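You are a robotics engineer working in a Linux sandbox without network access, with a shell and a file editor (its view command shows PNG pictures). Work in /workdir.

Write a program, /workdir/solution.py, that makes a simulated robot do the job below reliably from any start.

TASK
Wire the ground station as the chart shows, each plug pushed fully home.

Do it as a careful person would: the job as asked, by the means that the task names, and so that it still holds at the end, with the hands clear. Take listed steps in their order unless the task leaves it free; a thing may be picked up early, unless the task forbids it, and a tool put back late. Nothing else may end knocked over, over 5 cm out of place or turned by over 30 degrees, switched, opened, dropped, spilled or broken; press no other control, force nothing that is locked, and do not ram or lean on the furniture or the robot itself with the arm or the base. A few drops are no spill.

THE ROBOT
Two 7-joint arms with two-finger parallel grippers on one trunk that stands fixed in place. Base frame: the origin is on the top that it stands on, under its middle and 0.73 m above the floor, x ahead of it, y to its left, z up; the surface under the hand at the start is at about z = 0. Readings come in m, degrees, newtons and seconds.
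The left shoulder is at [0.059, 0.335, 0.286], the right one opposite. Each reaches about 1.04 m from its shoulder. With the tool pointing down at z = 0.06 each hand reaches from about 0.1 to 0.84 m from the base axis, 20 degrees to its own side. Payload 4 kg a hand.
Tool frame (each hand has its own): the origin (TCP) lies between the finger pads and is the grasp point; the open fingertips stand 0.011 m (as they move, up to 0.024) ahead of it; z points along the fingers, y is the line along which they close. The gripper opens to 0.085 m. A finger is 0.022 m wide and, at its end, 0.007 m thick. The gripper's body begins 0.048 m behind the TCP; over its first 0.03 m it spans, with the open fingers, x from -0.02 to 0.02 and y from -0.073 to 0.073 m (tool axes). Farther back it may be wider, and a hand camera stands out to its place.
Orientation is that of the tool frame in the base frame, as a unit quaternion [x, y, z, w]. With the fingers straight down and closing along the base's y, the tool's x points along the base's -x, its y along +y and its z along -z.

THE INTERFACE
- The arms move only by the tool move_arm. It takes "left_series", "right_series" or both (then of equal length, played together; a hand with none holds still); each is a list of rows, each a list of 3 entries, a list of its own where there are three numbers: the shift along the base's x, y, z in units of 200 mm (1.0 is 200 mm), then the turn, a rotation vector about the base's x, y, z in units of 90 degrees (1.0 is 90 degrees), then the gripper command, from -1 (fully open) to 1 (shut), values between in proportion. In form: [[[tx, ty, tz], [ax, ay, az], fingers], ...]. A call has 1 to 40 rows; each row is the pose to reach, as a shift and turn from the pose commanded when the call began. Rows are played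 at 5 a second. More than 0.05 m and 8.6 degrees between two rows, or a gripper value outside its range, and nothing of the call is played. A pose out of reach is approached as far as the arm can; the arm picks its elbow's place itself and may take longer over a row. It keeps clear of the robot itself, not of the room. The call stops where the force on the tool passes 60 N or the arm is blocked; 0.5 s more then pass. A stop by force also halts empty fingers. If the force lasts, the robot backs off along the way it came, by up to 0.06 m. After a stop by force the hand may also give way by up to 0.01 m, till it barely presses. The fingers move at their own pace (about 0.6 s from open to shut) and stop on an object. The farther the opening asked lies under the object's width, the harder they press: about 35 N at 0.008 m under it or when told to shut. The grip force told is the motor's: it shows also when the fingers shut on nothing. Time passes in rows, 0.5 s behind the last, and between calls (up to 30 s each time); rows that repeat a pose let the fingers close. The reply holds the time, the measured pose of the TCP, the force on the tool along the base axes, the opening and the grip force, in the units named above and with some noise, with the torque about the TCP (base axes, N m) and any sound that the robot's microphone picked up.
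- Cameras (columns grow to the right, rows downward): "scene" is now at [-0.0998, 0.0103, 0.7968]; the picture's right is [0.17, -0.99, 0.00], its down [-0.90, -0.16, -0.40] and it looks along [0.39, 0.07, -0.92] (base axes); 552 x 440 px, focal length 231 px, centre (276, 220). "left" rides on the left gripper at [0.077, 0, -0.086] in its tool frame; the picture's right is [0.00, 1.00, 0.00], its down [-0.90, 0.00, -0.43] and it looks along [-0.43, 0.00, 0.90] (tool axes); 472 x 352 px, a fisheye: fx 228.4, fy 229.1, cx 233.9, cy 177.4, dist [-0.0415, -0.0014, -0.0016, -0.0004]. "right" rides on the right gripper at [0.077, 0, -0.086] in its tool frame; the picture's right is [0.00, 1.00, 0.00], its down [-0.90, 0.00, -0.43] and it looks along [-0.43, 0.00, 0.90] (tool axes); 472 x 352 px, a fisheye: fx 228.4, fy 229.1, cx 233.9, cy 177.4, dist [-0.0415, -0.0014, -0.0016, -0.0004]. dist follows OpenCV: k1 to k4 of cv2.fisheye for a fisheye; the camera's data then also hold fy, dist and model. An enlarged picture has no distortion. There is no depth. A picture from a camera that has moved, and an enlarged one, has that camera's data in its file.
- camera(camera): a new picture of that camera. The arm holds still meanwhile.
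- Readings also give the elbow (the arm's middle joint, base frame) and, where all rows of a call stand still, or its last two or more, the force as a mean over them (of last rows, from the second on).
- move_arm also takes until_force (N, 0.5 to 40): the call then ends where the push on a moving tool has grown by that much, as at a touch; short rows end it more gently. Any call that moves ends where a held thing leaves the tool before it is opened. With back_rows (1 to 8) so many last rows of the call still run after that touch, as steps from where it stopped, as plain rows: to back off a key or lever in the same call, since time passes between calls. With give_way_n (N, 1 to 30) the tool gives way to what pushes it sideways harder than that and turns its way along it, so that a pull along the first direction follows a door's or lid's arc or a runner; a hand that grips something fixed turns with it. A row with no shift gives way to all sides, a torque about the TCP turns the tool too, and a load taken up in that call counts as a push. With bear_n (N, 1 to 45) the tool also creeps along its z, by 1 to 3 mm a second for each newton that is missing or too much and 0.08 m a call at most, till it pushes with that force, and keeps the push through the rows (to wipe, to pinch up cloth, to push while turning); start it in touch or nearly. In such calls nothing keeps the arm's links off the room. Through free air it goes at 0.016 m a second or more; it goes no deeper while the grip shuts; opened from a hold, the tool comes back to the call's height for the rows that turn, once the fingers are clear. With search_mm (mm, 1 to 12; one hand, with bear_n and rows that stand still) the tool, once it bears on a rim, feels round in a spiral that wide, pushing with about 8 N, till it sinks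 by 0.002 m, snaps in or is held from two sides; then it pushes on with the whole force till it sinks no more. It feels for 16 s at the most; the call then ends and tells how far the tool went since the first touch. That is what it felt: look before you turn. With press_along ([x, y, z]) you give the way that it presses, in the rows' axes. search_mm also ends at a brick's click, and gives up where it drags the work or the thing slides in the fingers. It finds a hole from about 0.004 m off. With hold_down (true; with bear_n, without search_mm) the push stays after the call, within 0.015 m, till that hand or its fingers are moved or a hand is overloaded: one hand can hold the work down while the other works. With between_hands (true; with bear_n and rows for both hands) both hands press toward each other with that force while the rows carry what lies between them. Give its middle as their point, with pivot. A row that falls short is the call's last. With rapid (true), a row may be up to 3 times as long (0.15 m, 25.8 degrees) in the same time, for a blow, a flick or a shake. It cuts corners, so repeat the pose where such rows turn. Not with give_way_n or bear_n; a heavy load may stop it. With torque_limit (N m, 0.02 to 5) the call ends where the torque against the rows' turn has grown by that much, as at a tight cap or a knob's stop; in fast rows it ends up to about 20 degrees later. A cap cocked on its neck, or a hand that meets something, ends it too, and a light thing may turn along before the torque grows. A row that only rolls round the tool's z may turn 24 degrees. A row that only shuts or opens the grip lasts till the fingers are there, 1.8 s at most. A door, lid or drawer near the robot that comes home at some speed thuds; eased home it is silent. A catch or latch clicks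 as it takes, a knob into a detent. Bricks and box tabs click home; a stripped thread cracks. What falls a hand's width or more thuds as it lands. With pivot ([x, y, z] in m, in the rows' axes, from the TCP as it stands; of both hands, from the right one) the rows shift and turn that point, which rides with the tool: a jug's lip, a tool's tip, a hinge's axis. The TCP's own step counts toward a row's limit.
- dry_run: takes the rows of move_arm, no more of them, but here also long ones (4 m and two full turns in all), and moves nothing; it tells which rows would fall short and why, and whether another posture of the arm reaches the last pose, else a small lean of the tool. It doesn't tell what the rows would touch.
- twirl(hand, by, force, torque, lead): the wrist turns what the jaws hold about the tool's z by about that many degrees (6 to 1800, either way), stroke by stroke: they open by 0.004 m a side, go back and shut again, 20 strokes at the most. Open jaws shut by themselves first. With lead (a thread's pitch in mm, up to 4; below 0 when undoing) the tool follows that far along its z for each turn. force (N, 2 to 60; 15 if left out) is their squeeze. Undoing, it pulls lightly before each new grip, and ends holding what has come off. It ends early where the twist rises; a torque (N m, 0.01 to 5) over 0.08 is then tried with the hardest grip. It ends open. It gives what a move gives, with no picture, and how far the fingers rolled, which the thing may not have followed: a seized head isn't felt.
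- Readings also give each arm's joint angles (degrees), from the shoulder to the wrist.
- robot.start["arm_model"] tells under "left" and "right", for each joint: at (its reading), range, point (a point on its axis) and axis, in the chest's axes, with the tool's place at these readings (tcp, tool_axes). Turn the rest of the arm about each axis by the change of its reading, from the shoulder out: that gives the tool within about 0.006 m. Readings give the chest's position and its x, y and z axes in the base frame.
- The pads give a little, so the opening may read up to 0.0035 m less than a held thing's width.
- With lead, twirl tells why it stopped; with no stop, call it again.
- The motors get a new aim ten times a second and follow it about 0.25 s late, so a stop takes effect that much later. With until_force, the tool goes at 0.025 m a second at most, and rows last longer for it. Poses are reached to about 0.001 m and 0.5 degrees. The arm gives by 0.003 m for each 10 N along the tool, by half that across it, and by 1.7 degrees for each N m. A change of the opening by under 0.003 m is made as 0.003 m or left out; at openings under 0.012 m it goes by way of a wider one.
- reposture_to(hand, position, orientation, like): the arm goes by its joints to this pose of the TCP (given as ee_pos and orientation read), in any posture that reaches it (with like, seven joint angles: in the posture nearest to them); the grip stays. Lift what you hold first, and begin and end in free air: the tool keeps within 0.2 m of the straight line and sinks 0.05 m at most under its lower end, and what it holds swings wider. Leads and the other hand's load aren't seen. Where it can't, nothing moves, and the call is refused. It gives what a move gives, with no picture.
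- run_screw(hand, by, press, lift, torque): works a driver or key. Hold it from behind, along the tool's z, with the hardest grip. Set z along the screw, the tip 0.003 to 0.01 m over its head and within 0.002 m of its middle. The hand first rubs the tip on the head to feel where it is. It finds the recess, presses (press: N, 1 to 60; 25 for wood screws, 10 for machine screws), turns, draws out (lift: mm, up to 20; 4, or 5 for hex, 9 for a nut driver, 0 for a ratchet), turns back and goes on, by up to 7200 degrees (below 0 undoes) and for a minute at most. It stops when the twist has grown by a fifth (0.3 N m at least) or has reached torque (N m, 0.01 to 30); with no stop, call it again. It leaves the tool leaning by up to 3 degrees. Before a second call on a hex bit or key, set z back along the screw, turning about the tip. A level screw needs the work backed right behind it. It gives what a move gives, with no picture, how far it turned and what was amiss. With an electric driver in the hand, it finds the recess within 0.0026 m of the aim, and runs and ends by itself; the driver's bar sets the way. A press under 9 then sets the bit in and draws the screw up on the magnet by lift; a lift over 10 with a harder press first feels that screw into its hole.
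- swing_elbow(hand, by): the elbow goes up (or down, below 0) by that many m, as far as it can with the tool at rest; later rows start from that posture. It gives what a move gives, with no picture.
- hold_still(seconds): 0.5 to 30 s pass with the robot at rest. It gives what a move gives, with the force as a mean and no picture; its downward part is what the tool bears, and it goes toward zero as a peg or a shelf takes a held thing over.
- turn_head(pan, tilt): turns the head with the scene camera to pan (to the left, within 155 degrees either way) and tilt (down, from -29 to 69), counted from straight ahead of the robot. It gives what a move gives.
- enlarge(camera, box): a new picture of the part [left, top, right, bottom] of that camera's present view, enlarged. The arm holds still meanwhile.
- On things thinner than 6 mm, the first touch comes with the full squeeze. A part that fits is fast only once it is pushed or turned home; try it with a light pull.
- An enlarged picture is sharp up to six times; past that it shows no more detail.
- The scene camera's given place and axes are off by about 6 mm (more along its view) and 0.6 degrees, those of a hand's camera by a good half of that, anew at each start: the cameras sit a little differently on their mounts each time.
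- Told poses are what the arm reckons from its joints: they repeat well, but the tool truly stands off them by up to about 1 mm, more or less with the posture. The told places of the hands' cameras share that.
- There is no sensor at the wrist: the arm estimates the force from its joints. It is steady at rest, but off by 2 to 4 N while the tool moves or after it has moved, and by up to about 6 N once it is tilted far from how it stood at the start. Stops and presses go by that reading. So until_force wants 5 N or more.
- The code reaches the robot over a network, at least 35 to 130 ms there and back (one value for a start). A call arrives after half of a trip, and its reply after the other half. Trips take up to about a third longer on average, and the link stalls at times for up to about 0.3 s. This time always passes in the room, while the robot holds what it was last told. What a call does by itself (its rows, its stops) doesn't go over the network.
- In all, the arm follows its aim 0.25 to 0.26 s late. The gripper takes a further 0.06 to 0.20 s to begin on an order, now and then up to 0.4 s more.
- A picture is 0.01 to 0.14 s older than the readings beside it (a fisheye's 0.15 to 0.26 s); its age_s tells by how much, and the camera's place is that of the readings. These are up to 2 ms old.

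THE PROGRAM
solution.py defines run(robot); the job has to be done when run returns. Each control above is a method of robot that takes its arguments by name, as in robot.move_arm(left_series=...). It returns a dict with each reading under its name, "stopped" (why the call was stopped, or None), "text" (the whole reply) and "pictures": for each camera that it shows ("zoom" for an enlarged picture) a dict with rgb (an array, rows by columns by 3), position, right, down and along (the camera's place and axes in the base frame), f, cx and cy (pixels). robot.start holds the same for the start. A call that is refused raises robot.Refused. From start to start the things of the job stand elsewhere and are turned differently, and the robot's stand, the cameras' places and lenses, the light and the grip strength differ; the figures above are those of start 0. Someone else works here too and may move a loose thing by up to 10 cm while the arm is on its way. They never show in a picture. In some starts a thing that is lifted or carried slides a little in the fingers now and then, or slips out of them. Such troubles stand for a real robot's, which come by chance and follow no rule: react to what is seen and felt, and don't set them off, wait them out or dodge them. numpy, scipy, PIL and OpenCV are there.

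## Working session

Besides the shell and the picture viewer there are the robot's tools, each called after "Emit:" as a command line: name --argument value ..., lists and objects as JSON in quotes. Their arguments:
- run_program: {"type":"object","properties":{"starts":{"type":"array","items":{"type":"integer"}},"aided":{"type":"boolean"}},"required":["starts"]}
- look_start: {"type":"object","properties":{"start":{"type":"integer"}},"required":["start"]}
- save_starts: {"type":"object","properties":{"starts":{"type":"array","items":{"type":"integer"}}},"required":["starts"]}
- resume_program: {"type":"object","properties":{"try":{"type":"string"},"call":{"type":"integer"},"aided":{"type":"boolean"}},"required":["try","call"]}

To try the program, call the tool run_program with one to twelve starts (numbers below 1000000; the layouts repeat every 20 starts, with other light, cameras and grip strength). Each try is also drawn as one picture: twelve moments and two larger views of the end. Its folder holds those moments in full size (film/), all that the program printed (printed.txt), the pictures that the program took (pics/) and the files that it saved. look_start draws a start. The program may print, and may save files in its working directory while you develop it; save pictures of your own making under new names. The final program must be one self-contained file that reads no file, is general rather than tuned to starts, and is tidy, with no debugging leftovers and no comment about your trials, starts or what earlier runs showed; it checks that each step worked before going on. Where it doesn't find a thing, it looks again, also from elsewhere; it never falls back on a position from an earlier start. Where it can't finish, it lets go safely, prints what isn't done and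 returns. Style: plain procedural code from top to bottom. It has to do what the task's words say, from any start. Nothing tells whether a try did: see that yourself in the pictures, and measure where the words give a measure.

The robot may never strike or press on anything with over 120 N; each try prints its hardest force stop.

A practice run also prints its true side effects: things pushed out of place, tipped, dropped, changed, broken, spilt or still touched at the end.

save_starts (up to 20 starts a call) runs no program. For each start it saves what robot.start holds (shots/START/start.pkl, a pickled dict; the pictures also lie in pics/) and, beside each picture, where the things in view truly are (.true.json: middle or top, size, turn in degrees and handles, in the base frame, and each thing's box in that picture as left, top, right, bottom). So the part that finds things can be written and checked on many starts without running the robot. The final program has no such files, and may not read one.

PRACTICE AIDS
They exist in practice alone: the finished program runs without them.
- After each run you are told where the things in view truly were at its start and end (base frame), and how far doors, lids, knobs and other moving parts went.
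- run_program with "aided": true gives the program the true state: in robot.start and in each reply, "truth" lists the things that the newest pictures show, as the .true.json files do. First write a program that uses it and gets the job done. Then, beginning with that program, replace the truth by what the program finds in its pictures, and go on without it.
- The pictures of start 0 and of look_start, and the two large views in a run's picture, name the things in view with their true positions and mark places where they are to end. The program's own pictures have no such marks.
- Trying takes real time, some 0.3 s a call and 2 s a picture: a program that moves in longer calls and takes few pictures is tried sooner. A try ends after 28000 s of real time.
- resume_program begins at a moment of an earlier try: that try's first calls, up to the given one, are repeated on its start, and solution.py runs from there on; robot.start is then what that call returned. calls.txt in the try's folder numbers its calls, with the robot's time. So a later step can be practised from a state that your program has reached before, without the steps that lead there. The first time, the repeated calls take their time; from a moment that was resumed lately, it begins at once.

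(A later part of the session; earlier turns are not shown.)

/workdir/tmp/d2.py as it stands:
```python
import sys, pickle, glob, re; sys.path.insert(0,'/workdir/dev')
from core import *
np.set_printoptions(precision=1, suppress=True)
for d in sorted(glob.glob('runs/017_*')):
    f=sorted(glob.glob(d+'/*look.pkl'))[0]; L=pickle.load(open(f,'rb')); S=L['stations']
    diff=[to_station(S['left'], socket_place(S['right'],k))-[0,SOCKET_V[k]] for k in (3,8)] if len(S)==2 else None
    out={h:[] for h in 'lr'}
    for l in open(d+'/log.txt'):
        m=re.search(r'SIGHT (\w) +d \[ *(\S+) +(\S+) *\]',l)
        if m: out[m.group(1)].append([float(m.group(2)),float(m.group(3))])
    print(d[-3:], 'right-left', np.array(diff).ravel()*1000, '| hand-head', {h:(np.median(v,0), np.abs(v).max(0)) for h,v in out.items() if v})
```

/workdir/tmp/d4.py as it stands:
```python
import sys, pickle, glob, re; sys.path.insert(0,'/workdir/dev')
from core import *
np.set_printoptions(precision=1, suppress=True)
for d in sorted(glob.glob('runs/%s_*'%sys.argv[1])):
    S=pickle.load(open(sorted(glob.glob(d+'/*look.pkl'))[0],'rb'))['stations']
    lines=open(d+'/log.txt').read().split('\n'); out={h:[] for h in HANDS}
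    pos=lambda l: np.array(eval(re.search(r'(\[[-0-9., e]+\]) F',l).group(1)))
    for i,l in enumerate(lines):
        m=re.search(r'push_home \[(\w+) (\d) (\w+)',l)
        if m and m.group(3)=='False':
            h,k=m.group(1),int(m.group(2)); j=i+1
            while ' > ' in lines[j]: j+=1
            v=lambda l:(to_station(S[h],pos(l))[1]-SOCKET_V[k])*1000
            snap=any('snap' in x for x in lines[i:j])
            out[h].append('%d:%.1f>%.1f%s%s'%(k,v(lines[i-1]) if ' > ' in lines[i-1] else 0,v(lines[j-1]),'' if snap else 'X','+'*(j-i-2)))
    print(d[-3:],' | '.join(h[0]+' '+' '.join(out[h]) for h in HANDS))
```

Emit:
run_program --starts '[120,121,123,126,128,131,132,135,105,127,139,145]'

```text
start 120: the program ran to its end; ended at 489 s after 264 calls; force stops 0; side effects: none; picture: runs/018_start120/film.png
truly, at the start (base frame, m): power lead middle [0.204, 0.091, 0.003]; power plug middle [0.19, 0.311, 0.006], turned -36.0 degrees; power plug middle [0.218, -0.13, 0.006], turned -29.0 degrees; video lead middle [0.243, -0.014, 0.003]; video plug middle [0.213, 0.207, 0.006], turned 70.0 degrees; video plug middle [0.233, -0.236, 0.006], turned 14.0 degrees; power lead middle [0.312, -0.092, 0.004]; power plug middle [0.341, 0.127, 0.006], turned 29.0 degrees; power plug middle [0.285, -0.311, 0.006], turned -130.0 degrees; video lead middle [0.32, 0.03, 0.003]; video plug middle [0.297, 0.253, 0.006], turned -71.0 degrees; video plug middle [0.362, -0.188, 0.006], turned -39.0 degrees; power lead middle [0.379, 0.077, 0.003]; power plug middle [0.358, 0.297, 0.006], turned -63.0 degrees; power plug middle [0.401, -0.143, 0.006], turned -45.0 degrees; wiring chart middle [0.643, 0.007, 0.133], turned -89.0 degrees
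truly, at the end (base frame, m): power lead middle [0.357, -0.136, 0.021]; power plug middle [0.46, -0.017, 0.042], turned 76.0 degrees; power plug middle [0.46, -0.245, 0.042], turned 121.0 degrees; video lead middle [0.356, 0.208, 0.021]; video plug middle [0.462, 0.208, 0.042], turned -46.0 degrees; video plug middle [0.462, 0.147, 0.042], turned -143.0 degrees; power lead middle [0.386, 0.096, 0.027]; power plug middle [0.46, 0.262, 0.042], turned 18.0 degrees; power plug middle [0.46, -0.069, 0.041], turned -180.0 degrees; video lead middle [0.358, -0.077, 0.02]; video plug middle [0.462, 0.043, 0.042], turned -52.0 degrees; video plug middle [0.462, -0.191, 0.042], turned 156.0 degrees; power lead middle [0.357, -0.021, 0.018]; power plug middle [0.46, 0.095, 0.042], turned 46.0 degrees; power plug middle [0.46, -0.121, 0.042], turned -159.0 degrees; scrap tray middle [0.388, -0.46, 0.012], turned -90.0 degrees
All leads are wired as the chart shows, and every plug is home.

start 121: the program ran to its end; ended at 599 s after 323 calls; force stops 1, the hardest at 60 N; side effects: none; picture: runs/018_start121/film.png
truly, at the start (base frame, m): power lead middle [0.315, -0.098, 0.003]; power plug middle [0.351, 0.12, 0.006], turned -69.0 degrees; power plug middle [0.278, -0.316, 0.006], turned 87.0 degrees; video lead middle [0.299, -0.025, 0.005]; video plug middle [0.295, 0.196, 0.006], turned -156.0 degrees; video plug middle [0.321, -0.243, 0.006], turned -74.0 degrees; power lead middle [0.291, 0.05, 0.003]; power plug middle [0.262, 0.269, 0.006], turned -46.0 degrees; power plug middle [0.33, -0.167, 0.006], turned -87.0 degrees; video lead middle [0.331, 0.056, 0.003]; video plug middle [0.298, 0.276, 0.006], turned -68.0 degrees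; video plug middle [0.375, -0.162, 0.006], turned -56.0 degrees; power lead middle [0.419, -0.118, 0.003]; power plug middle [0.406, 0.103, 0.006], turned -65.0 degrees; power plug middle [0.432, -0.339, 0.006], turned -47.0 degrees; wiring chart middle [0.649, -0.065, 0.133], turned -90.0 degrees
truly, at the end (base frame, m): power lead middle [0.385, 0.001, 0.032]; power plug middle [0.46, 0.095, 0.042], turned 22.0 degrees; power plug middle [0.46, -0.121, 0.042], turned 160.0 degrees; video lead middle [0.397, 0.104, 0.035]; video plug middle [0.462, 0.208, 0.042], turned 54.0 degrees; video plug middle [0.462, 0.147, 0.042], turned 90.0 degrees; power lead middle [0.383, -0.089, 0.032]; power plug middle [0.46, -0.017, 0.042], turned -177.0 degrees; power plug middle [0.46, -0.245, 0.042], turned 89.0 degrees; video lead middle [0.36, -0.065, 0.018]; video plug middle [0.462, 0.043, 0.042], turned -43.0 degrees; video plug middle [0.463, -0.191, 0.042], turned 136.0 degrees; power lead middle [0.388, 0.097, 0.019]; power plug middle [0.46, 0.262, 0.042], turned -14.0 degrees; power plug middle [0.46, -0.068, 0.042], turned -136.0 degrees; scrap tray middle [0.388, -0.46, 0.012], turned -90.0 degrees
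All leads are wired as the chart shows, and every plug is home.

start 123: the program ran to its end; ended at 539 s after 354 calls; force stops 0; side effects: none; picture: runs/018_start123/film.png
truly, at the start (base frame, m): power lead middle [0.214, 0.198, 0.003]; power plug middle [0.328, 0.388, 0.006], turned -100.0 degrees; power plug middle [0.101, 0.008, 0.006], turned -82.0 degrees; video lead middle [0.375, 0.33, 0.003]; video plug middle [0.53, 0.491, 0.006], turned -128.0 degrees; video plug middle [0.22, 0.169, 0.006], turned -122.0 degrees; power lead middle [0.483, 0.216, 0.003]; power plug middle [0.642, 0.37, 0.006], turned -115.0 degrees; power plug middle [0.323, 0.063, 0.006], turned -97.0 degrees; video lead middle [0.347, 0.181, 0.004]; video plug middle [0.502, 0.334, 0.006], turned -167.0 degrees; video plug middle [0.18, 0.037, 0.006], turned -164.0 degrees; power lead middle [0.382, 0.225, 0.003]; power plug middle [0.512, 0.404, 0.006], turned -107.0 degrees; power plug middle [0.254, 0.046, 0.006], turned -90.0 degrees; wiring chart middle [0.578, 0.018, 0.133], turned -133.0 degrees
truly, at the end (base frame, m): power lead middle [0.263, 0.111, 0.02]; power plug middle [0.419, 0.122, 0.042], turned 163.0 degrees; power plug middle [0.258, -0.039, 0.042], turned 169.0 degrees; video lead middle [0.474, 0.339, 0.021]; video plug middle [0.58, 0.28, 0.042], turned -17.0 degrees; video plug middle [0.537, 0.237, 0.042], turned -66.0 degrees; power lead middle [0.353, 0.203, 0.019]; power plug middle [0.499, 0.201, 0.042], turned 39.0 degrees; power plug middle [0.346, 0.049, 0.042], turned 49.0 degrees; video lead middle [0.305, 0.152, 0.02]; video plug middle [0.464, 0.163, 0.042], turned -70.0 degrees; video plug middle [0.298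, -0.002, 0.042], turned 82.0 degrees; power lead middle [0.449, 0.252, 0.02]; power plug middle [0.617, 0.319, 0.042], turned -24.0 degrees; power plug middle [0.383, 0.085, 0.042], turned -153.0 degrees; scrap tray middle [0.055, -0.14, 0.012], turned -135.0 degrees
All leads are wired as the chart shows, and every plug is home.

start 126: the program ran to its end; ended at 560 s after 372 calls; force stops 0; side effects: none; picture: runs/018_start126/film.png
truly, at the start (base frame, m): power lead middle [0.193, 0.228, 0.003]; power plug middle [0.37, 0.362, 0.006], turned 28.0 degrees; power plug middle [0.026, 0.084, 0.006], turned 35.0 degrees; video lead middle [0.323, 0.343, 0.004]; video plug middle [0.471, 0.51, 0.006], turned -132.0 degrees; video plug middle [0.185, 0.168, 0.006], turned -93.0 degrees; power lead middle [0.273, 0.125, 0.003]; power plug middle [0.427, 0.285, 0.006], turned -113.0 degrees; power plug middle [0.12, -0.034, 0.006], turned -95.0 degrees; video lead middle [0.353, 0.095, 0.003]; video plug middle [0.512, 0.252, 0.006], turned -129.0 degrees; video plug middle [0.193, -0.062, 0.006], turned -123.0 degrees; power lead middle [0.385, 0.212, 0.003]; power plug middle [0.516, 0.391, 0.006], turned -105.0 degrees; power plug middle [0.255, 0.034, 0.006], turned -87.0 degrees; wiring chart middle [0.639, 0.068, 0.133], turned -134.0 degrees
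truly, at the end (base frame, m): power lead middle [0.262, 0.111, 0.022]; power plug middle [0.419, 0.122, 0.042], turned 129.0 degrees; power plug middle [0.258, -0.039, 0.042], turned 164.0 degrees; video lead middle [0.304, 0.15, 0.022]; video plug middle [0.464, 0.163, 0.042], turned -92.0 degrees; video plug middle [0.298, -0.003, 0.042], turned 62.0 degrees; power lead middle [0.343, 0.193, 0.02]; power plug middle [0.499, 0.201, 0.042], turned -68.0 degrees; power plug middle [0.346, 0.049, 0.042], turned -173.0 degrees; video lead middle [0.456, 0.301, 0.022]; video plug middle [0.58, 0.279, 0.042], turned 43.0 degrees; video plug middle [0.537, 0.236, 0.042], turned -178.0 degrees; power lead middle [0.448, 0.252, 0.021]; power plug middle [0.617, 0.319, 0.041], turned -49.0 degrees; power plug middle [0.383, 0.085, 0.042], turned 172.0 degrees; scrap tray middle [0.055, -0.14, 0.012], turned -135.0 degrees
All leads are wired as the chart shows, and every plug is home.

start 128: the program ran to its end; ended at 725 s after 396 calls; force stops 0; side effects: none; picture: runs/018_start128/film.png
truly, at the start (base frame, m): power lead middle [0.303, -0.089, 0.003]; power plug middle [0.238, 0.122, 0.006], turned 43.0 degrees; power plug middle [0.368, -0.3, 0.006], turned -84.0 degrees; video lead middle [0.25, -0.048, 0.004]; video plug middle [0.288, 0.171, 0.006], turned -75.0 degrees; video plug middle [0.245, -0.269, 0.006], turned -90.0 degrees; power lead middle [0.293, 0.096, 0.003]; power plug middle [0.291, 0.318, 0.006], turned 85.0 degrees; power plug middle [0.292, -0.125, 0.006], turned 74.0 degrees; video lead middle [0.334, 0.07, 0.003]; video plug middle [0.324, 0.293, 0.006], turned -81.0 degrees; video plug middle [0.343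, -0.153, 0.006], turned -76.0 degrees; power lead middle [0.406, 0.048, 0.003]; power plug middle [0.383, 0.268, 0.006], turned -63.0 degrees; power plug middle [0.428, -0.172, 0.006], turned -45.0 degrees; wiring chart middle [0.647, 0.005, 0.133], turned -90.0 degrees
truly, at the end (base frame, m): power lead middle [0.376, 0.001, 0.039]; power plug middle [0.46, 0.095, 0.042], turned 57.0 degrees; power plug middle [0.46, -0.121, 0.042], turned 106.0 degrees; video lead middle [0.384, 0.114, 0.032]; video plug middle [0.462, 0.208, 0.042], turned 66.0 degrees; video plug middle [0.462, 0.147, 0.042], turned 90.0 degrees; power lead middle [0.383, -0.088, 0.031]; power plug middle [0.46, -0.016, 0.042], turned 53.0 degrees; power plug middle [0.46, -0.244, 0.042], turned 138.0 degrees; video lead middle [0.359, -0.078, 0.019]; video plug middle [0.462, 0.043, 0.042], turned -8.0 degrees; video plug middle [0.462, -0.191, 0.042], turned 127.0 degrees; power lead middle [0.388, 0.096, 0.021]; power plug middle [0.46, 0.262, 0.042], turned 76.0 degrees; power plug middle [0.46, -0.069, 0.042], turned 59.0 degrees; scrap tray middle [0.388, -0.46, 0.012], turned -90.0 degrees
All leads are wired as the chart shows, and every plug is home.

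start 131: the program ran to its end; ended at 526 s after 328 calls; force stops 0; side effects: none; picture: runs/018_start131/film.png
truly, at the start (base frame, m): power lead middle [0.264, 0.243, 0.003]; power plug middle [0.378, 0.432, 0.006], turned -71.0 degrees; power plug middle [0.151, 0.052, 0.006], turned -93.0 degrees; video lead middle [0.328, 0.302, 0.004]; video plug middle [0.476, 0.467, 0.006], turned -147.0 degrees; video plug middle [0.176, 0.141, 0.006], turned -68.0 degrees; power lead middle [0.38, 0.281, 0.003]; power plug middle [0.526, 0.447, 0.006], turned -110.0 degrees; power plug middle [0.235, 0.115, 0.006], turned -92.0 degrees; video lead middle [0.453, 0.271, 0.003]; video plug middle [0.61, 0.431, 0.006], turned -128.0 degrees; video plug middle [0.297, 0.112, 0.006], turned -122.0 degrees; power lead middle [0.426, 0.196, 0.003]; power plug middle [0.6, 0.332, 0.006], turned -121.0 degrees; power plug middle [0.251, 0.06, 0.006], turned -103.0 degrees; wiring chart middle [0.604, 0.042, 0.133], turned -133.0 degrees
truly, at the end (base frame, m): power lead middle [0.359, 0.16, 0.036]; power plug middle [0.455, 0.157, 0.042], turned -104.0 degrees; power plug middle [0.294, -0.003, 0.042], turned -151.0 degrees; video lead middle [0.493, 0.308, 0.026]; video plug middle [0.616, 0.315, 0.042], turned 15.0 degrees; video plug middle [0.572, 0.272, 0.042], turned 27.0 degrees; power lead middle [0.38, 0.229, 0.018]; power plug middle [0.534, 0.237, 0.042], turned -44.0 degrees; power plug middle [0.381, 0.084, 0.042], turned 120.0 degrees; video lead middle [0.341, 0.187, 0.019]; video plug middle [0.499, 0.198, 0.042], turned -65.0 degrees; video plug middle [0.333, 0.033, 0.042], turned 67.0 degrees; power lead middle [0.484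, 0.288, 0.023]; power plug middle [0.652, 0.355, 0.042], turned -2.0 degrees; power plug middle [0.418, 0.121, 0.042], turned -71.0 degrees; scrap tray middle [0.09, -0.105, 0.012], turned -135.0 degrees
All leads are wired as the chart shows, and every plug is home.

start 132: the program ran to its end; ended at 529 s after 293 calls; force stops 0; side effects: none; picture: runs/018_start132/film.png
truly, at the start (base frame, m): power lead middle [0.226, -0.1, 0.003]; power plug middle [0.231, 0.121, 0.006], turned -70.0 degrees; power plug middle [0.221, -0.321, 0.006], turned -52.0 degrees; video lead middle [0.338, 0.096, 0.003]; video plug middle [0.317, 0.317, 0.006], turned -66.0 degrees; video plug middle [0.335, -0.127, 0.006], turned -86.0 degrees; power lead middle [0.313, -0.007, 0.003]; power plug middle [0.308, 0.213, 0.006], turned -78.0 degrees; power plug middle [0.314, -0.228, 0.006], turned -70.0 degrees; video lead middle [0.419, 0.08, 0.003]; video plug middle [0.408, 0.304, 0.006], turned -81.0 degrees; video plug middle [0.429, -0.143, 0.006], turned -75.0 degrees; power lead middle [0.374, 0.041, 0.003]; power plug middle [0.369, 0.262, 0.006], turned -68.0 degrees; power plug middle [0.379, -0.18, 0.006], turned -50.0 degrees; wiring chart middle [0.635, -0.037, 0.133], turned -90.0 degrees
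truly, at the end (base frame, m): power lead middle [0.357, -0.134, 0.021]; power plug middle [0.46, -0.017, 0.042], turned 30.0 degrees; power plug middle [0.46, -0.245, 0.042], turned 74.0 degrees; video lead middle [0.366, 0.129, 0.022]; video plug middle [0.462, 0.208, 0.042], turned 70.0 degrees; video plug middle [0.462, 0.147, 0.042], turned 80.0 degrees; power lead middle [0.377, 0.025, 0.025]; power plug middle [0.46, 0.095, 0.042], turned 15.0 degrees; power plug middle [0.46, -0.121, 0.042], turned 95.0 degrees; video lead middle [0.369, -0.047, 0.024]; video plug middle [0.462, 0.043, 0.042], turned 17.0 degrees; video plug middle [0.462, -0.191, 0.042], turned 97.0 degrees; power lead middle [0.389, 0.096, 0.021]; power plug middle [0.46, 0.262, 0.042], turned 28.0 degrees; power plug middle [0.46, -0.069, 0.042], turned 166.0 degrees; scrap tray middle [0.388, -0.46, 0.012], turned -90.0 degrees
All leads are wired as the chart shows, and every plug is home.

start 135: the program ran to its end; ended at 681 s after 437 calls; force stops 0; side effects: none; picture: runs/018_start135/film.png
truly, at the start (base frame, m): power lead middle [0.289, 0.283, 0.003]; power plug middle [0.446, 0.439, 0.006], turned -8.0 degrees; power plug middle [0.133, 0.127, 0.006], turned 17.0 degrees; video lead middle [0.429, 0.331, 0.004]; video plug middle [0.587, 0.454, 0.006], turned -178.0 degrees; video plug middle [0.257, 0.218, 0.006], turned 174.0 degrees; power lead middle [0.428, 0.343, 0.003]; power plug middle [0.575, 0.509, 0.006], turned 51.0 degrees; power plug middle [0.281, 0.177, 0.006], turned 50.0 degrees; video lead middle [0.391, 0.17, 0.003]; video plug middle [0.57, 0.303, 0.006], turned 9.0 degrees; video plug middle [0.211, 0.037, 0.006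], turned 12.0 degrees; power lead middle [0.514, 0.24, 0.003]; power plug middle [0.667, 0.397, 0.006], turned -134.0 degrees; power plug middle [0.353, 0.089, 0.006], turned -134.0 degrees; wiring chart middle [0.579, 0.013, 0.133], turned -134.0 degrees
truly, at the end (base frame, m): power lead middle [0.298, 0.147, 0.021]; power plug middle [0.455, 0.158, 0.042], turned -74.0 degrees; power plug middle [0.294, -0.004, 0.042], turned 147.0 degrees; video lead middle [0.492, 0.324, 0.023]; video plug middle [0.616, 0.315, 0.042], turned 28.0 degrees; video plug middle [0.572, 0.272, 0.042], turned 77.0 degrees; power lead middle [0.415, 0.236, 0.023]; power plug middle [0.534, 0.237, 0.042], turned -174.0 degrees; power plug middle [0.381, 0.084, 0.042], turned 45.0 degrees; video lead middle [0.341, 0.181, 0.018]; video plug middle [0.499, 0.198, 0.042], turned -57.0 degrees; video plug middle [0.333, 0.033, 0.042], turned 102.0 degrees; power lead middle [0.482, 0.286, 0.02]; power plug middle [0.652, 0.355, 0.042], turned -108.0 degrees; power plug middle [0.418, 0.121, 0.042], turned -155.0 degrees; scrap tray middle [0.091, -0.105, 0.012], turned -135.0 degrees
All leads are wired as the chart shows, and every plug is home.

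start 105: the program ran to its end; ended at 586 s after 364 calls; force stops 0; side effects: none; picture: runs/018_start105/film.png
truly, at the start (base frame, m): power lead middle [0.245, 0.224, 0.003]; power plug middle [0.404, 0.378, 0.006], turned -115.0 degrees; power plug middle [0.086, 0.07, 0.006], turned -97.0 degrees; video lead middle [0.362, 0.147, 0.003]; video plug middle [0.469, 0.342, 0.006], turned -112.0 degrees; video plug middle [0.242, -0.041, 0.006], turned -127.0 degrees; power lead middle [0.365, 0.279, 0.003]; power plug middle [0.514, 0.443, 0.006], turned -79.0 degrees; power plug middle [0.217, 0.115, 0.006], turned -70.0 degrees; video lead middle [0.368, 0.218, 0.004]; video plug middle [0.518, 0.372, 0.006], turned -61.0 degrees; video plug middle [0.215, 0.066, 0.006], turned -170.0 degrees; power lead middle [0.471, 0.265, 0.003]; power plug middle [0.598, 0.447, 0.006], turned 52.0 degrees; power plug middle [0.34, 0.087, 0.006], turned 47.0 degrees; wiring chart middle [0.634, 0.064, 0.133], turned -134.0 degrees
truly, at the end (base frame, m): power lead middle [0.298, 0.146, 0.021]; power plug middle [0.455, 0.157, 0.042], turned 173.0 degrees; power plug middle [0.294, -0.004, 0.042], turned 96.0 degrees; video lead middle [0.359, 0.196, 0.02]; video plug middle [0.499, 0.198, 0.042], turned -60.0 degrees; video plug middle [0.333, 0.033, 0.042], turned 84.0 degrees; power lead middle [0.488, 0.29, 0.03]; power plug middle [0.652, 0.355, 0.042], turned -82.0 degrees; power plug middle [0.418, 0.121, 0.041], turned 150.0 degrees; video lead middle [0.5, 0.31, 0.028]; video plug middle [0.616, 0.315, 0.042], turned -3.0 degrees; video plug middle [0.572, 0.271, 0.042], turned 45.0 degrees; power lead middle [0.452, 0.22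, 0.04]; power plug middle [0.534, 0.237, 0.042], turned -22.0 degrees; power plug middle [0.382, 0.086, 0.042], turned 40.0 degrees; scrap tray middle [0.09, -0.105, 0.012], turned -135.0 degrees
All leads are wired as the chart shows, and every plug is home.

start 127: the program ran to its end; ended at 637 s after 342 calls; force stops 0; side effects: none; picture: runs/018_start127/film.png
truly, at the start (base frame, m): power lead middle [0.216, 0.065, 0.003]; power plug middle [0.213, 0.286, 0.006], turned -75.0 degrees; power plug middle [0.22, -0.157, 0.006], turned 42.0 degrees; video lead middle [0.238, -0.019, 0.003]; video plug middle [0.225, 0.204, 0.006], turned 87.0 degrees; video plug middle [0.253, -0.242, 0.006], turned 77.0 degrees; power lead middle [0.428, -0.073, 0.003]; power plug middle [0.449, 0.147, 0.006], turned 8.0 degrees; power plug middle [0.424, -0.294, 0.006], turned -57.0 degrees; video lead middle [0.325, 0.061, 0.003]; video plug middle [0.277, 0.28, 0.006], turned -71.0 degrees; video plug middle [0.373, -0.157, 0.006], turned -66.0 degrees; power lead middle [0.422, 0.033, 0.004]; power plug middle [0.418, 0.253, 0.006], turned -70.0 degrees; power plug middle [0.442, -0.185, 0.006], turned -77.0 degrees; wiring chart middle [0.646, 0.02, 0.133], turned -90.0 degrees
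truly, at the end (base frame, m): power lead middle [0.356, -0.018, 0.02]; power plug middle [0.46, 0.095, 0.042], turned -42.0 degrees; power plug middle [0.46, -0.121, 0.042], turned -136.0 degrees; video lead middle [0.347, 0.165, 0.021]; video plug middle [0.462, 0.208, 0.042], turned 36.0 degrees; video plug middle [0.462, 0.147, 0.042], turned -132.0 degrees; power lead middle [0.37, -0.138, 0.018]; power plug middle [0.46, -0.017, 0.042], turned -126.0 degrees; power plug middle [0.46, -0.245, 0.042], turned 152.0 degrees; video lead middle [0.386, -0.056, 0.017]; video plug middle [0.462, 0.043, 0.042], turned -107.0 degrees; video plug middle [0.463, -0.191, 0.042], turned -8.0 degrees; power lead middle [0.39, 0.092, 0.019]; power plug middle [0.46, 0.262, 0.042], turned 40.0 degrees; power plug middle [0.46, -0.069, 0.042], turned -156.0 degrees; scrap tray middle [0.388, -0.46, 0.012], turned -90.0 degrees
All leads are wired as the chart shows, and every plug is home.

start 139: the program ran to its end; ended at 571 s after 311 calls; force stops 0; side effects: none; picture: runs/018_start139/film.png
truly, at the start (base frame, m): power lead middle [0.234, -0.024, 0.003]; power plug middle [0.222, 0.197, 0.006], turned -66.0 degrees; power plug middle [0.247, -0.245, 0.006], turned -48.0 degrees; video lead middle [0.305, 0.057, 0.003]; video plug middle [0.328, 0.279, 0.006], turned -90.0 degrees; video plug middle [0.282, -0.166, 0.006], turned -84.0 degrees; power lead middle [0.407, -0.099, 0.003]; power plug middle [0.447, 0.117, 0.006], turned -90.0 degrees; power plug middle [0.377, -0.316, 0.006], turned -96.0 degrees; video lead middle [0.428, 0.101, 0.003]; video plug middle [0.432, 0.324, 0.006], turned 75.0 degrees; video plug middle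 [0.441, -0.121, 0.006], turned -79.0 degrees; power lead middle [0.407, 0.012, 0.004]; power plug middle [0.404, 0.233, 0.006], turned -73.0 degrees; power plug middle [0.418, -0.208, 0.006], turned -73.0 degrees; wiring chart middle [0.643, 0.022, 0.133], turned -87.0 degrees
truly, at the end (base frame, m): power lead middle [0.357, -0.133, 0.022]; power plug middle [0.46, -0.017, 0.042], turned -62.0 degrees; power plug middle [0.46, -0.245, 0.042], turned -25.0 degrees; video lead middle [0.346, 0.174, 0.021]; video plug middle [0.462, 0.208, 0.042], turned -2.0 degrees; video plug middle [0.462, 0.147, 0.042], turned 102.0 degrees; power lead middle [0.365, -0.036, 0.017]; power plug middle [0.46, 0.095, 0.042], turned 34.0 degrees; power plug middle [0.46, -0.121, 0.042], turned -116.0 degrees; video lead middle [0.39, -0.045, 0.023]; video plug middle [0.462, 0.043, 0.042], turned 125.0 degrees; video plug middle [0.462, -0.191, 0.042], turned 90.0 degrees; power lead middle [0.389, 0.092, 0.02]; power plug middle [0.46, 0.262, 0.042], turned -14.0 degrees; power plug middle [0.46, -0.069, 0.042], turned 96.0 degrees; scrap tray middle [0.388, -0.46, 0.012], turned -90.0 degrees
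All leads are wired as the chart shows, and every plug is home.

start 145: the program ran to its end; ended at 520 s after 343 calls; force stops 0; side effects: none; picture: runs/018_start145/film.png
truly, at the start (base frame, m): power lead middle [0.245, 0.224, 0.003]; power plug middle [0.404, 0.378, 0.006], turned -115.0 degrees; power plug middle [0.086, 0.07, 0.006], turned -97.0 degrees; video lead middle [0.362, 0.147, 0.003]; video plug middle [0.469, 0.342, 0.006], turned -112.0 degrees; video plug middle [0.242, -0.041, 0.006], turned -127.0 degrees; power lead middle [0.365, 0.279, 0.003]; power plug middle [0.514, 0.443, 0.006], turned -79.0 degrees; power plug middle [0.217, 0.115, 0.006], turned -70.0 degrees; video lead middle [0.368, 0.218, 0.004]; video plug middle [0.518, 0.372, 0.006], turned -61.0 degrees; video plug middle [0.215, 0.066, 0.006], turned -170.0 degrees; power lead middle [0.471, 0.265, 0.003]; power plug middle [0.598, 0.447, 0.006], turned 52.0 degrees; power plug middle [0.34, 0.087, 0.006], turned 47.0 degrees; wiring chart middle [0.634, 0.064, 0.133], turned -134.0 degrees
truly, at the end (base frame, m): power lead middle [0.299, 0.148, 0.023]; power plug middle [0.455, 0.157, 0.042], turned 166.0 degrees; power plug middle [0.294, -0.004, 0.042], turned -175.0 degrees; video lead middle [0.36, 0.199, 0.022]; video plug middle [0.499, 0.198, 0.042], turned -91.0 degrees; video plug middle [0.333, 0.033, 0.042], turned 139.0 degrees; power lead middle [0.484, 0.291, 0.029]; power plug middle [0.652, 0.355, 0.042], turned 133.0 degrees; power plug middle [0.418, 0.121, 0.042], turned 29.0 degrees; video lead middle [0.492, 0.322, 0.023]; video plug middle [0.616, 0.315, 0.042], turned -85.0 degrees; video plug middle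 [0.572, 0.272, 0.042], turned 62.0 degrees; power lead middle [0.389, 0.235, 0.02]; power plug middle [0.534, 0.237, 0.042], turned -80.0 degrees; power plug middle [0.381, 0.084, 0.042], turned 51.0 degrees; scrap tray middle [0.09, -0.105, 0.012], turned -135.0 degrees
All leads are wired as the chart shows, and every plug is home.
```

```bash
cd /workdir && dev/sum.sh 018; python tmp/d4.py 018; python tmp/d2.py 2>/dev/null >/dev/null; sed -i "s/runs\/017_\*/runs\/%s_*'%sys.argv[1]+'/" tmp/d2.py; python tmp/d2.py 018
```

```text
== 018_start105: 13 steps,  364 585.9 real time 853
take_ 70:RrL13>7 90:Rl>3 111:YrL25~ 128:Yl>8 149:Yl>4 170:Rl>0 191:Rr>6 lay_a FAIL 210:Rl>6 231:Yl>1 252:Ylbody6~ 270:Yl>2 291:Rr>9 312:Rl>5
== 018_start120: 10 steps,  264 489.4 real time 676
63:Rr>7 79:Rl>3 95:Rl>0 111:Rr>6 127:Yr>8 144:Yl>4 161:Rr>9 178:Rl>5 195:Yl>2 214:Yr>1
== 018_start121: 15 steps,  323 598.9 real time 860
63:Rl>0 79:Rrpin26~ 92:Rr>6 108:Yr>8 124:Ylbody-16~ 137:Yl>4 153:Rl>3 FAIL 164:Rl>3 181:Rr>7 198:Yr>2 217:Yl>1 234:Rr>5 251:Rrbody12~ FAIL 262:Rrpin26~ 275:Rr>9
== 018_start123: 12 steps,  354 539.3 real time 788
take_ 74:RrL13>7 94:RlL13>3 115:Rl>0 136:Rlpin26~ 154:Rl>6 175:Yl>8 196:Yl>4 217:Yl>1 240:Yr~ 257:Yl>2 279:Rr>9 300:Rl>5
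== 018_start126: 13 steps,  372 559.5 real time 838
take_ 76:YlL13>1 97:Yl~ 115:Yl>2 136:Rl>6 157:Rl>0 179:Rr>7 199:Rlbody18~ 217:Rlcord-35~ 235:Rl>3 256:Yl>4 277:Yr>8 297:Rr>9 318:Rl>5
== 018_start127: 16 steps,  342 637.3 real time 835
63:RlL25~ 77:RlL7>0 93:Rrpin26~ 106:Rr~ 119:Rrcord-119~ 132:Rr>6 148:Rr>9 plugs 168:Rl>5 184:Yl>4 take_ 204:Yrbody6~ 217:Yr>8 233:Rl>7 249:Rrbody12~ 263:Rl>3 279:Yl>2 295:Yr>1
== 018_start128: 20 steps,  396 725.0 real time 1038
64:RrL25~ 77:Rl>0 93:Rr>6 109:Yr>8 125:Yl>4 141:Rl>3 158:Rr>7 174:Rr>9 191:Rlcord-95~ 204:Rlbody12~ 217:Rlbody6~ 230:Rl>5 247:Yl>1 264:Yr>2 search lay_a FAIL 290:Yl>2 FAIL 301:Yl>2 FAIL 313:Yr>2 FAIL 324:Yr>2 FAIL 335:Ylcord-35~ 348:Yl>2
== 018_start131: 11 steps,  328 525.6 real time 804
take_ 70:RlL19~ 87:Rl>0 108:Rl>6 129:Yl>4 150:Yl>8 171:Rl>3 192:Rl>7 213:Rl>9 234:Rl>5 255:Yl>1 276:Yl>2
== 018_start132: 12 steps,  293 529.2 real time 727
63:YlL13~ 76:Yl>4 92:Yr>8 search 113:Rl>0 129:Rr>6 146:Rl>3 162:Rr>7 178:Yl>1 194:Yr>2 search 216:Rl>5 233:Rl~ 246:Rl>9
== 018_start135: 17 steps,  437 681.3 real time 971
take_ 70:RlL19~ 87:RrL25~ 104:YlL19~ 121:Rl>0 142:Rl>6 163:Yl>8 184:Yl>4 lay_a FAIL 204:YlL7~ 222:Yl>4 243:Rl>3 264:Rr>7 lay_a FAIL 283:Rl>7 304:Rl>5 325:Rr>9 345:Yl>1 366:Yr~ 383:Yl>2
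== 018_start139: 13 steps,  311 571.0 real time 846
63:RlL25~ 76:Ylpin26~ 89:YrL25~ 103:RrL7>6 119:Rl>0 135:Yl>4 151:Yr>8 search 175:Rr>7 192:Rl>3 208:Yl>1 224:Yr>2 search 248:Rr>5 264:Rl>9
== 018_start145: 12 steps,  343 520.2 real time 777
take_ 70:YrL25~ 87:RrL13>7 107:Rl>3 128:Yl>8 149:Yl>4 170:Rl>0 191:Rr>6 211:Yl>1 232:Yrbody6~ 249:Yl>2 270:Rr>9 291:Rl>5
105 l 3:-0.4>-0.2 8:-0.3>-0.3 4:0.6>-0.1 0:0.2>0.2 6:-0.1>0.0 1:0.1>-0.2 2:0.0>-0.2 5:-0.1>0.1 | r 7:-0.3>0.7 9:0.9>0.5
120 l 3:0.2>-0.0 0:0.3>-0.1 4:0.5>0.5 5:0.6>0.1 2:0.1>0.0++ | r 7:0.4>-0.5 6:0.4>0.1 8:-0.4>-0.7 9:-0.7>-0.8 1:-0.1>0.0++
121 l 0:0.3>0.7 4:-0.2>0.8 3:-0.1>0.9 1:0.2>1.0 | r 6:-0.0>-1.6 8:-0.2>-1.7 7:-0.8>-1.3 2:-0.7>-1.1++ 5:0.9>-1.2 9:0.1>-1.8
123 l 3:0.1>-0.1 0:0.2>-0.2 6:-0.3>-0.3 8:-0.1>-0.4 4:-0.0>-0.1 1:-0.1>-0.2 2:0.5>-0.2 5:-1.0>-0.2 | r 7:0.5>0.8 9:0.2>0.5
126 l 1:-0.9>0.5 2:-0.3>0.5 6:0.3>0.7 0:-0.2>0.8 3:-0.2>0.5 4:0.1>1.0 5:-0.3>0.7 | r 7:0.1>0.6 8:0.6>0.3 9:-0.1>0.2
127 l 0:0.8>0.3 5:0.0>0.3 4:-0.2>0.4 7:0.0>0.5 3:0.0>0.4 2:0.0>0.5 | r 6:-0.1>0.1 9:-0.4>-0.2 8:-0.4>-0.4 1:-0.5>0.2
128 l 0:0.2>0.6 4:0.1>0.7 3:0.9>0.8 5:-0.2>0.7 1:-0.5>0.7 2:0.1>0.7 | r 6:-0.0>-1.0 8:0.5>-1.6 7:-0.2>-0.9 9:-0.1>-1.4 2:1.1>1.9X
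131 l 0:-0.1>0.4 6:0.2>-0.1 4:-0.3>0.4 8:-0.5>-0.3 3:-0.4>0.3 7:-0.0>0.2 9:0.0>-0.2 5:0.2>0.4 1:-0.4>0.7 2:-0.3>0.2 | r 
132 l 4:-0.2>1.2 0:-0.2>0.8 3:0.2>0.8 1:0.9>0.8 5:0.5>1.2 9:0.2>1.0 | r 8:0.0>-0.7X 6:0.1>-1.8 7:0.7>-1.7 2:0.0>0.3X
135 l 0:0.2>-0.2 6:-0.1>-0.3 8:0.2>-0.5 4:0.5>-0.5 3:-0.2>-0.8 7:-0.2>-0.2 5:0.0>-0.3 1:0.2>-0.4 2:0.4>-0.1++ | r 9:-0.4>-0.2
139 l 0:0.3>1.5 4:-0.3>1.9 3:0.3>1.7 1:0.0>1.7 9:0.4>1.1 | r 6:0.5>-1.8 8:0.1>-0.4X 7:-0.3>-1.7 2:0.3>-0.2X 5:0.4>-1.7
145 l 3:-0.1>-0.1 8:0.0>-0.1 4:-0.4>-0.1 0:-0.3>-0.2 1:-0.7>-0.3 2:-0.6>-0.2 5:-0.6>0.0 | r 7:0.2>0.1 6:0.4>-0.1 9:-0.0>-0.7
105 right-left [-1.7 -1.1 -1.6 -1.1] | hand-head {'l': (array([-0.8,  1.2]), array([2. , 2.3])), 'r': (array([-0.4, -2.3]), array([2. , 2.5]))}
120 right-left [3.1 1.3 5.4 1.3] | hand-head {'l': (array([ 1.9, -0.6]), array([2.5, 1.4])), 'r': (array([ 4.1, -0.1]), array([5.3, 1.2]))}
121 right-left [3.1 2.3 2.5 2.3] | hand-head {'l': (array([1.5, 1.1]), array([2. , 1.3])), 'r': (array([1.2, 0.8]), array([2. , 2.9]))}
123 right-left [-1.6 -1.7 -1.4 -1.7] | hand-head {'l': (array([-0.1,  1.9]), array([1.5, 3.6])), 'r': (array([-0.7, -2.3]), array([0.7, 2.4]))}
126 right-left [-2.7 -0.6 -1.8 -0.5] | hand-head {'l': (array([-1.4,  1.1]), array([2.6, 2.1])), 'r': (array([-2.4, -1.4]), array([2.9, 2.1]))}
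127 right-left [-5.7  0.6 -4.2  0.6] | hand-head {'l': (array([-1.3,  0.7]), array([2.2, 2.8])), 'r': (array([-1.6,  1.1]), array([5.2, 2. ]))}
128 right-left [0.9 1.6 0.7 1.6] | hand-head {'l': (array([1.8, 2.3]), array([2.6, 3.1])), 'r': (array([1.6, 0.1]), array([2.3, 4.3]))}
131 right-left [-4.  -0.1 -2.1 -0.1] | hand-head {'l': (array([-1.9, -0.3]), array([2.9, 1.8]))}
132 right-left [1.8 2.9 2.5 2.9] | hand-head {'l': (array([ 2.5, -0.1]), array([4.5, 1.3])), 'r': (array([4.2, 0.4]), array([5.2, 1.6]))}
135 right-left [-0.3  0.2  1.7  0.2] | hand-head {'l': (array([ 1.2, -1.2]), array([2. , 6.8])), 'r': (array([3.7, 0.1]), array([4. , 1.1]))}
139 right-left [-0.2  3.6 -0.1  3.6] | hand-head {'l': (array([1.6, 1.8]), array([1.8, 2.6])), 'r': (array([2.7, 2. ]), array([3.3, 3.2]))}
145 right-left [0.3 0.9 2.  0.9] | hand-head {'l': (array([1.2, 0. ]), array([1.3, 1. ])), 'r': (array([2. , 2.4]), array([2.5, 3.1]))}
```

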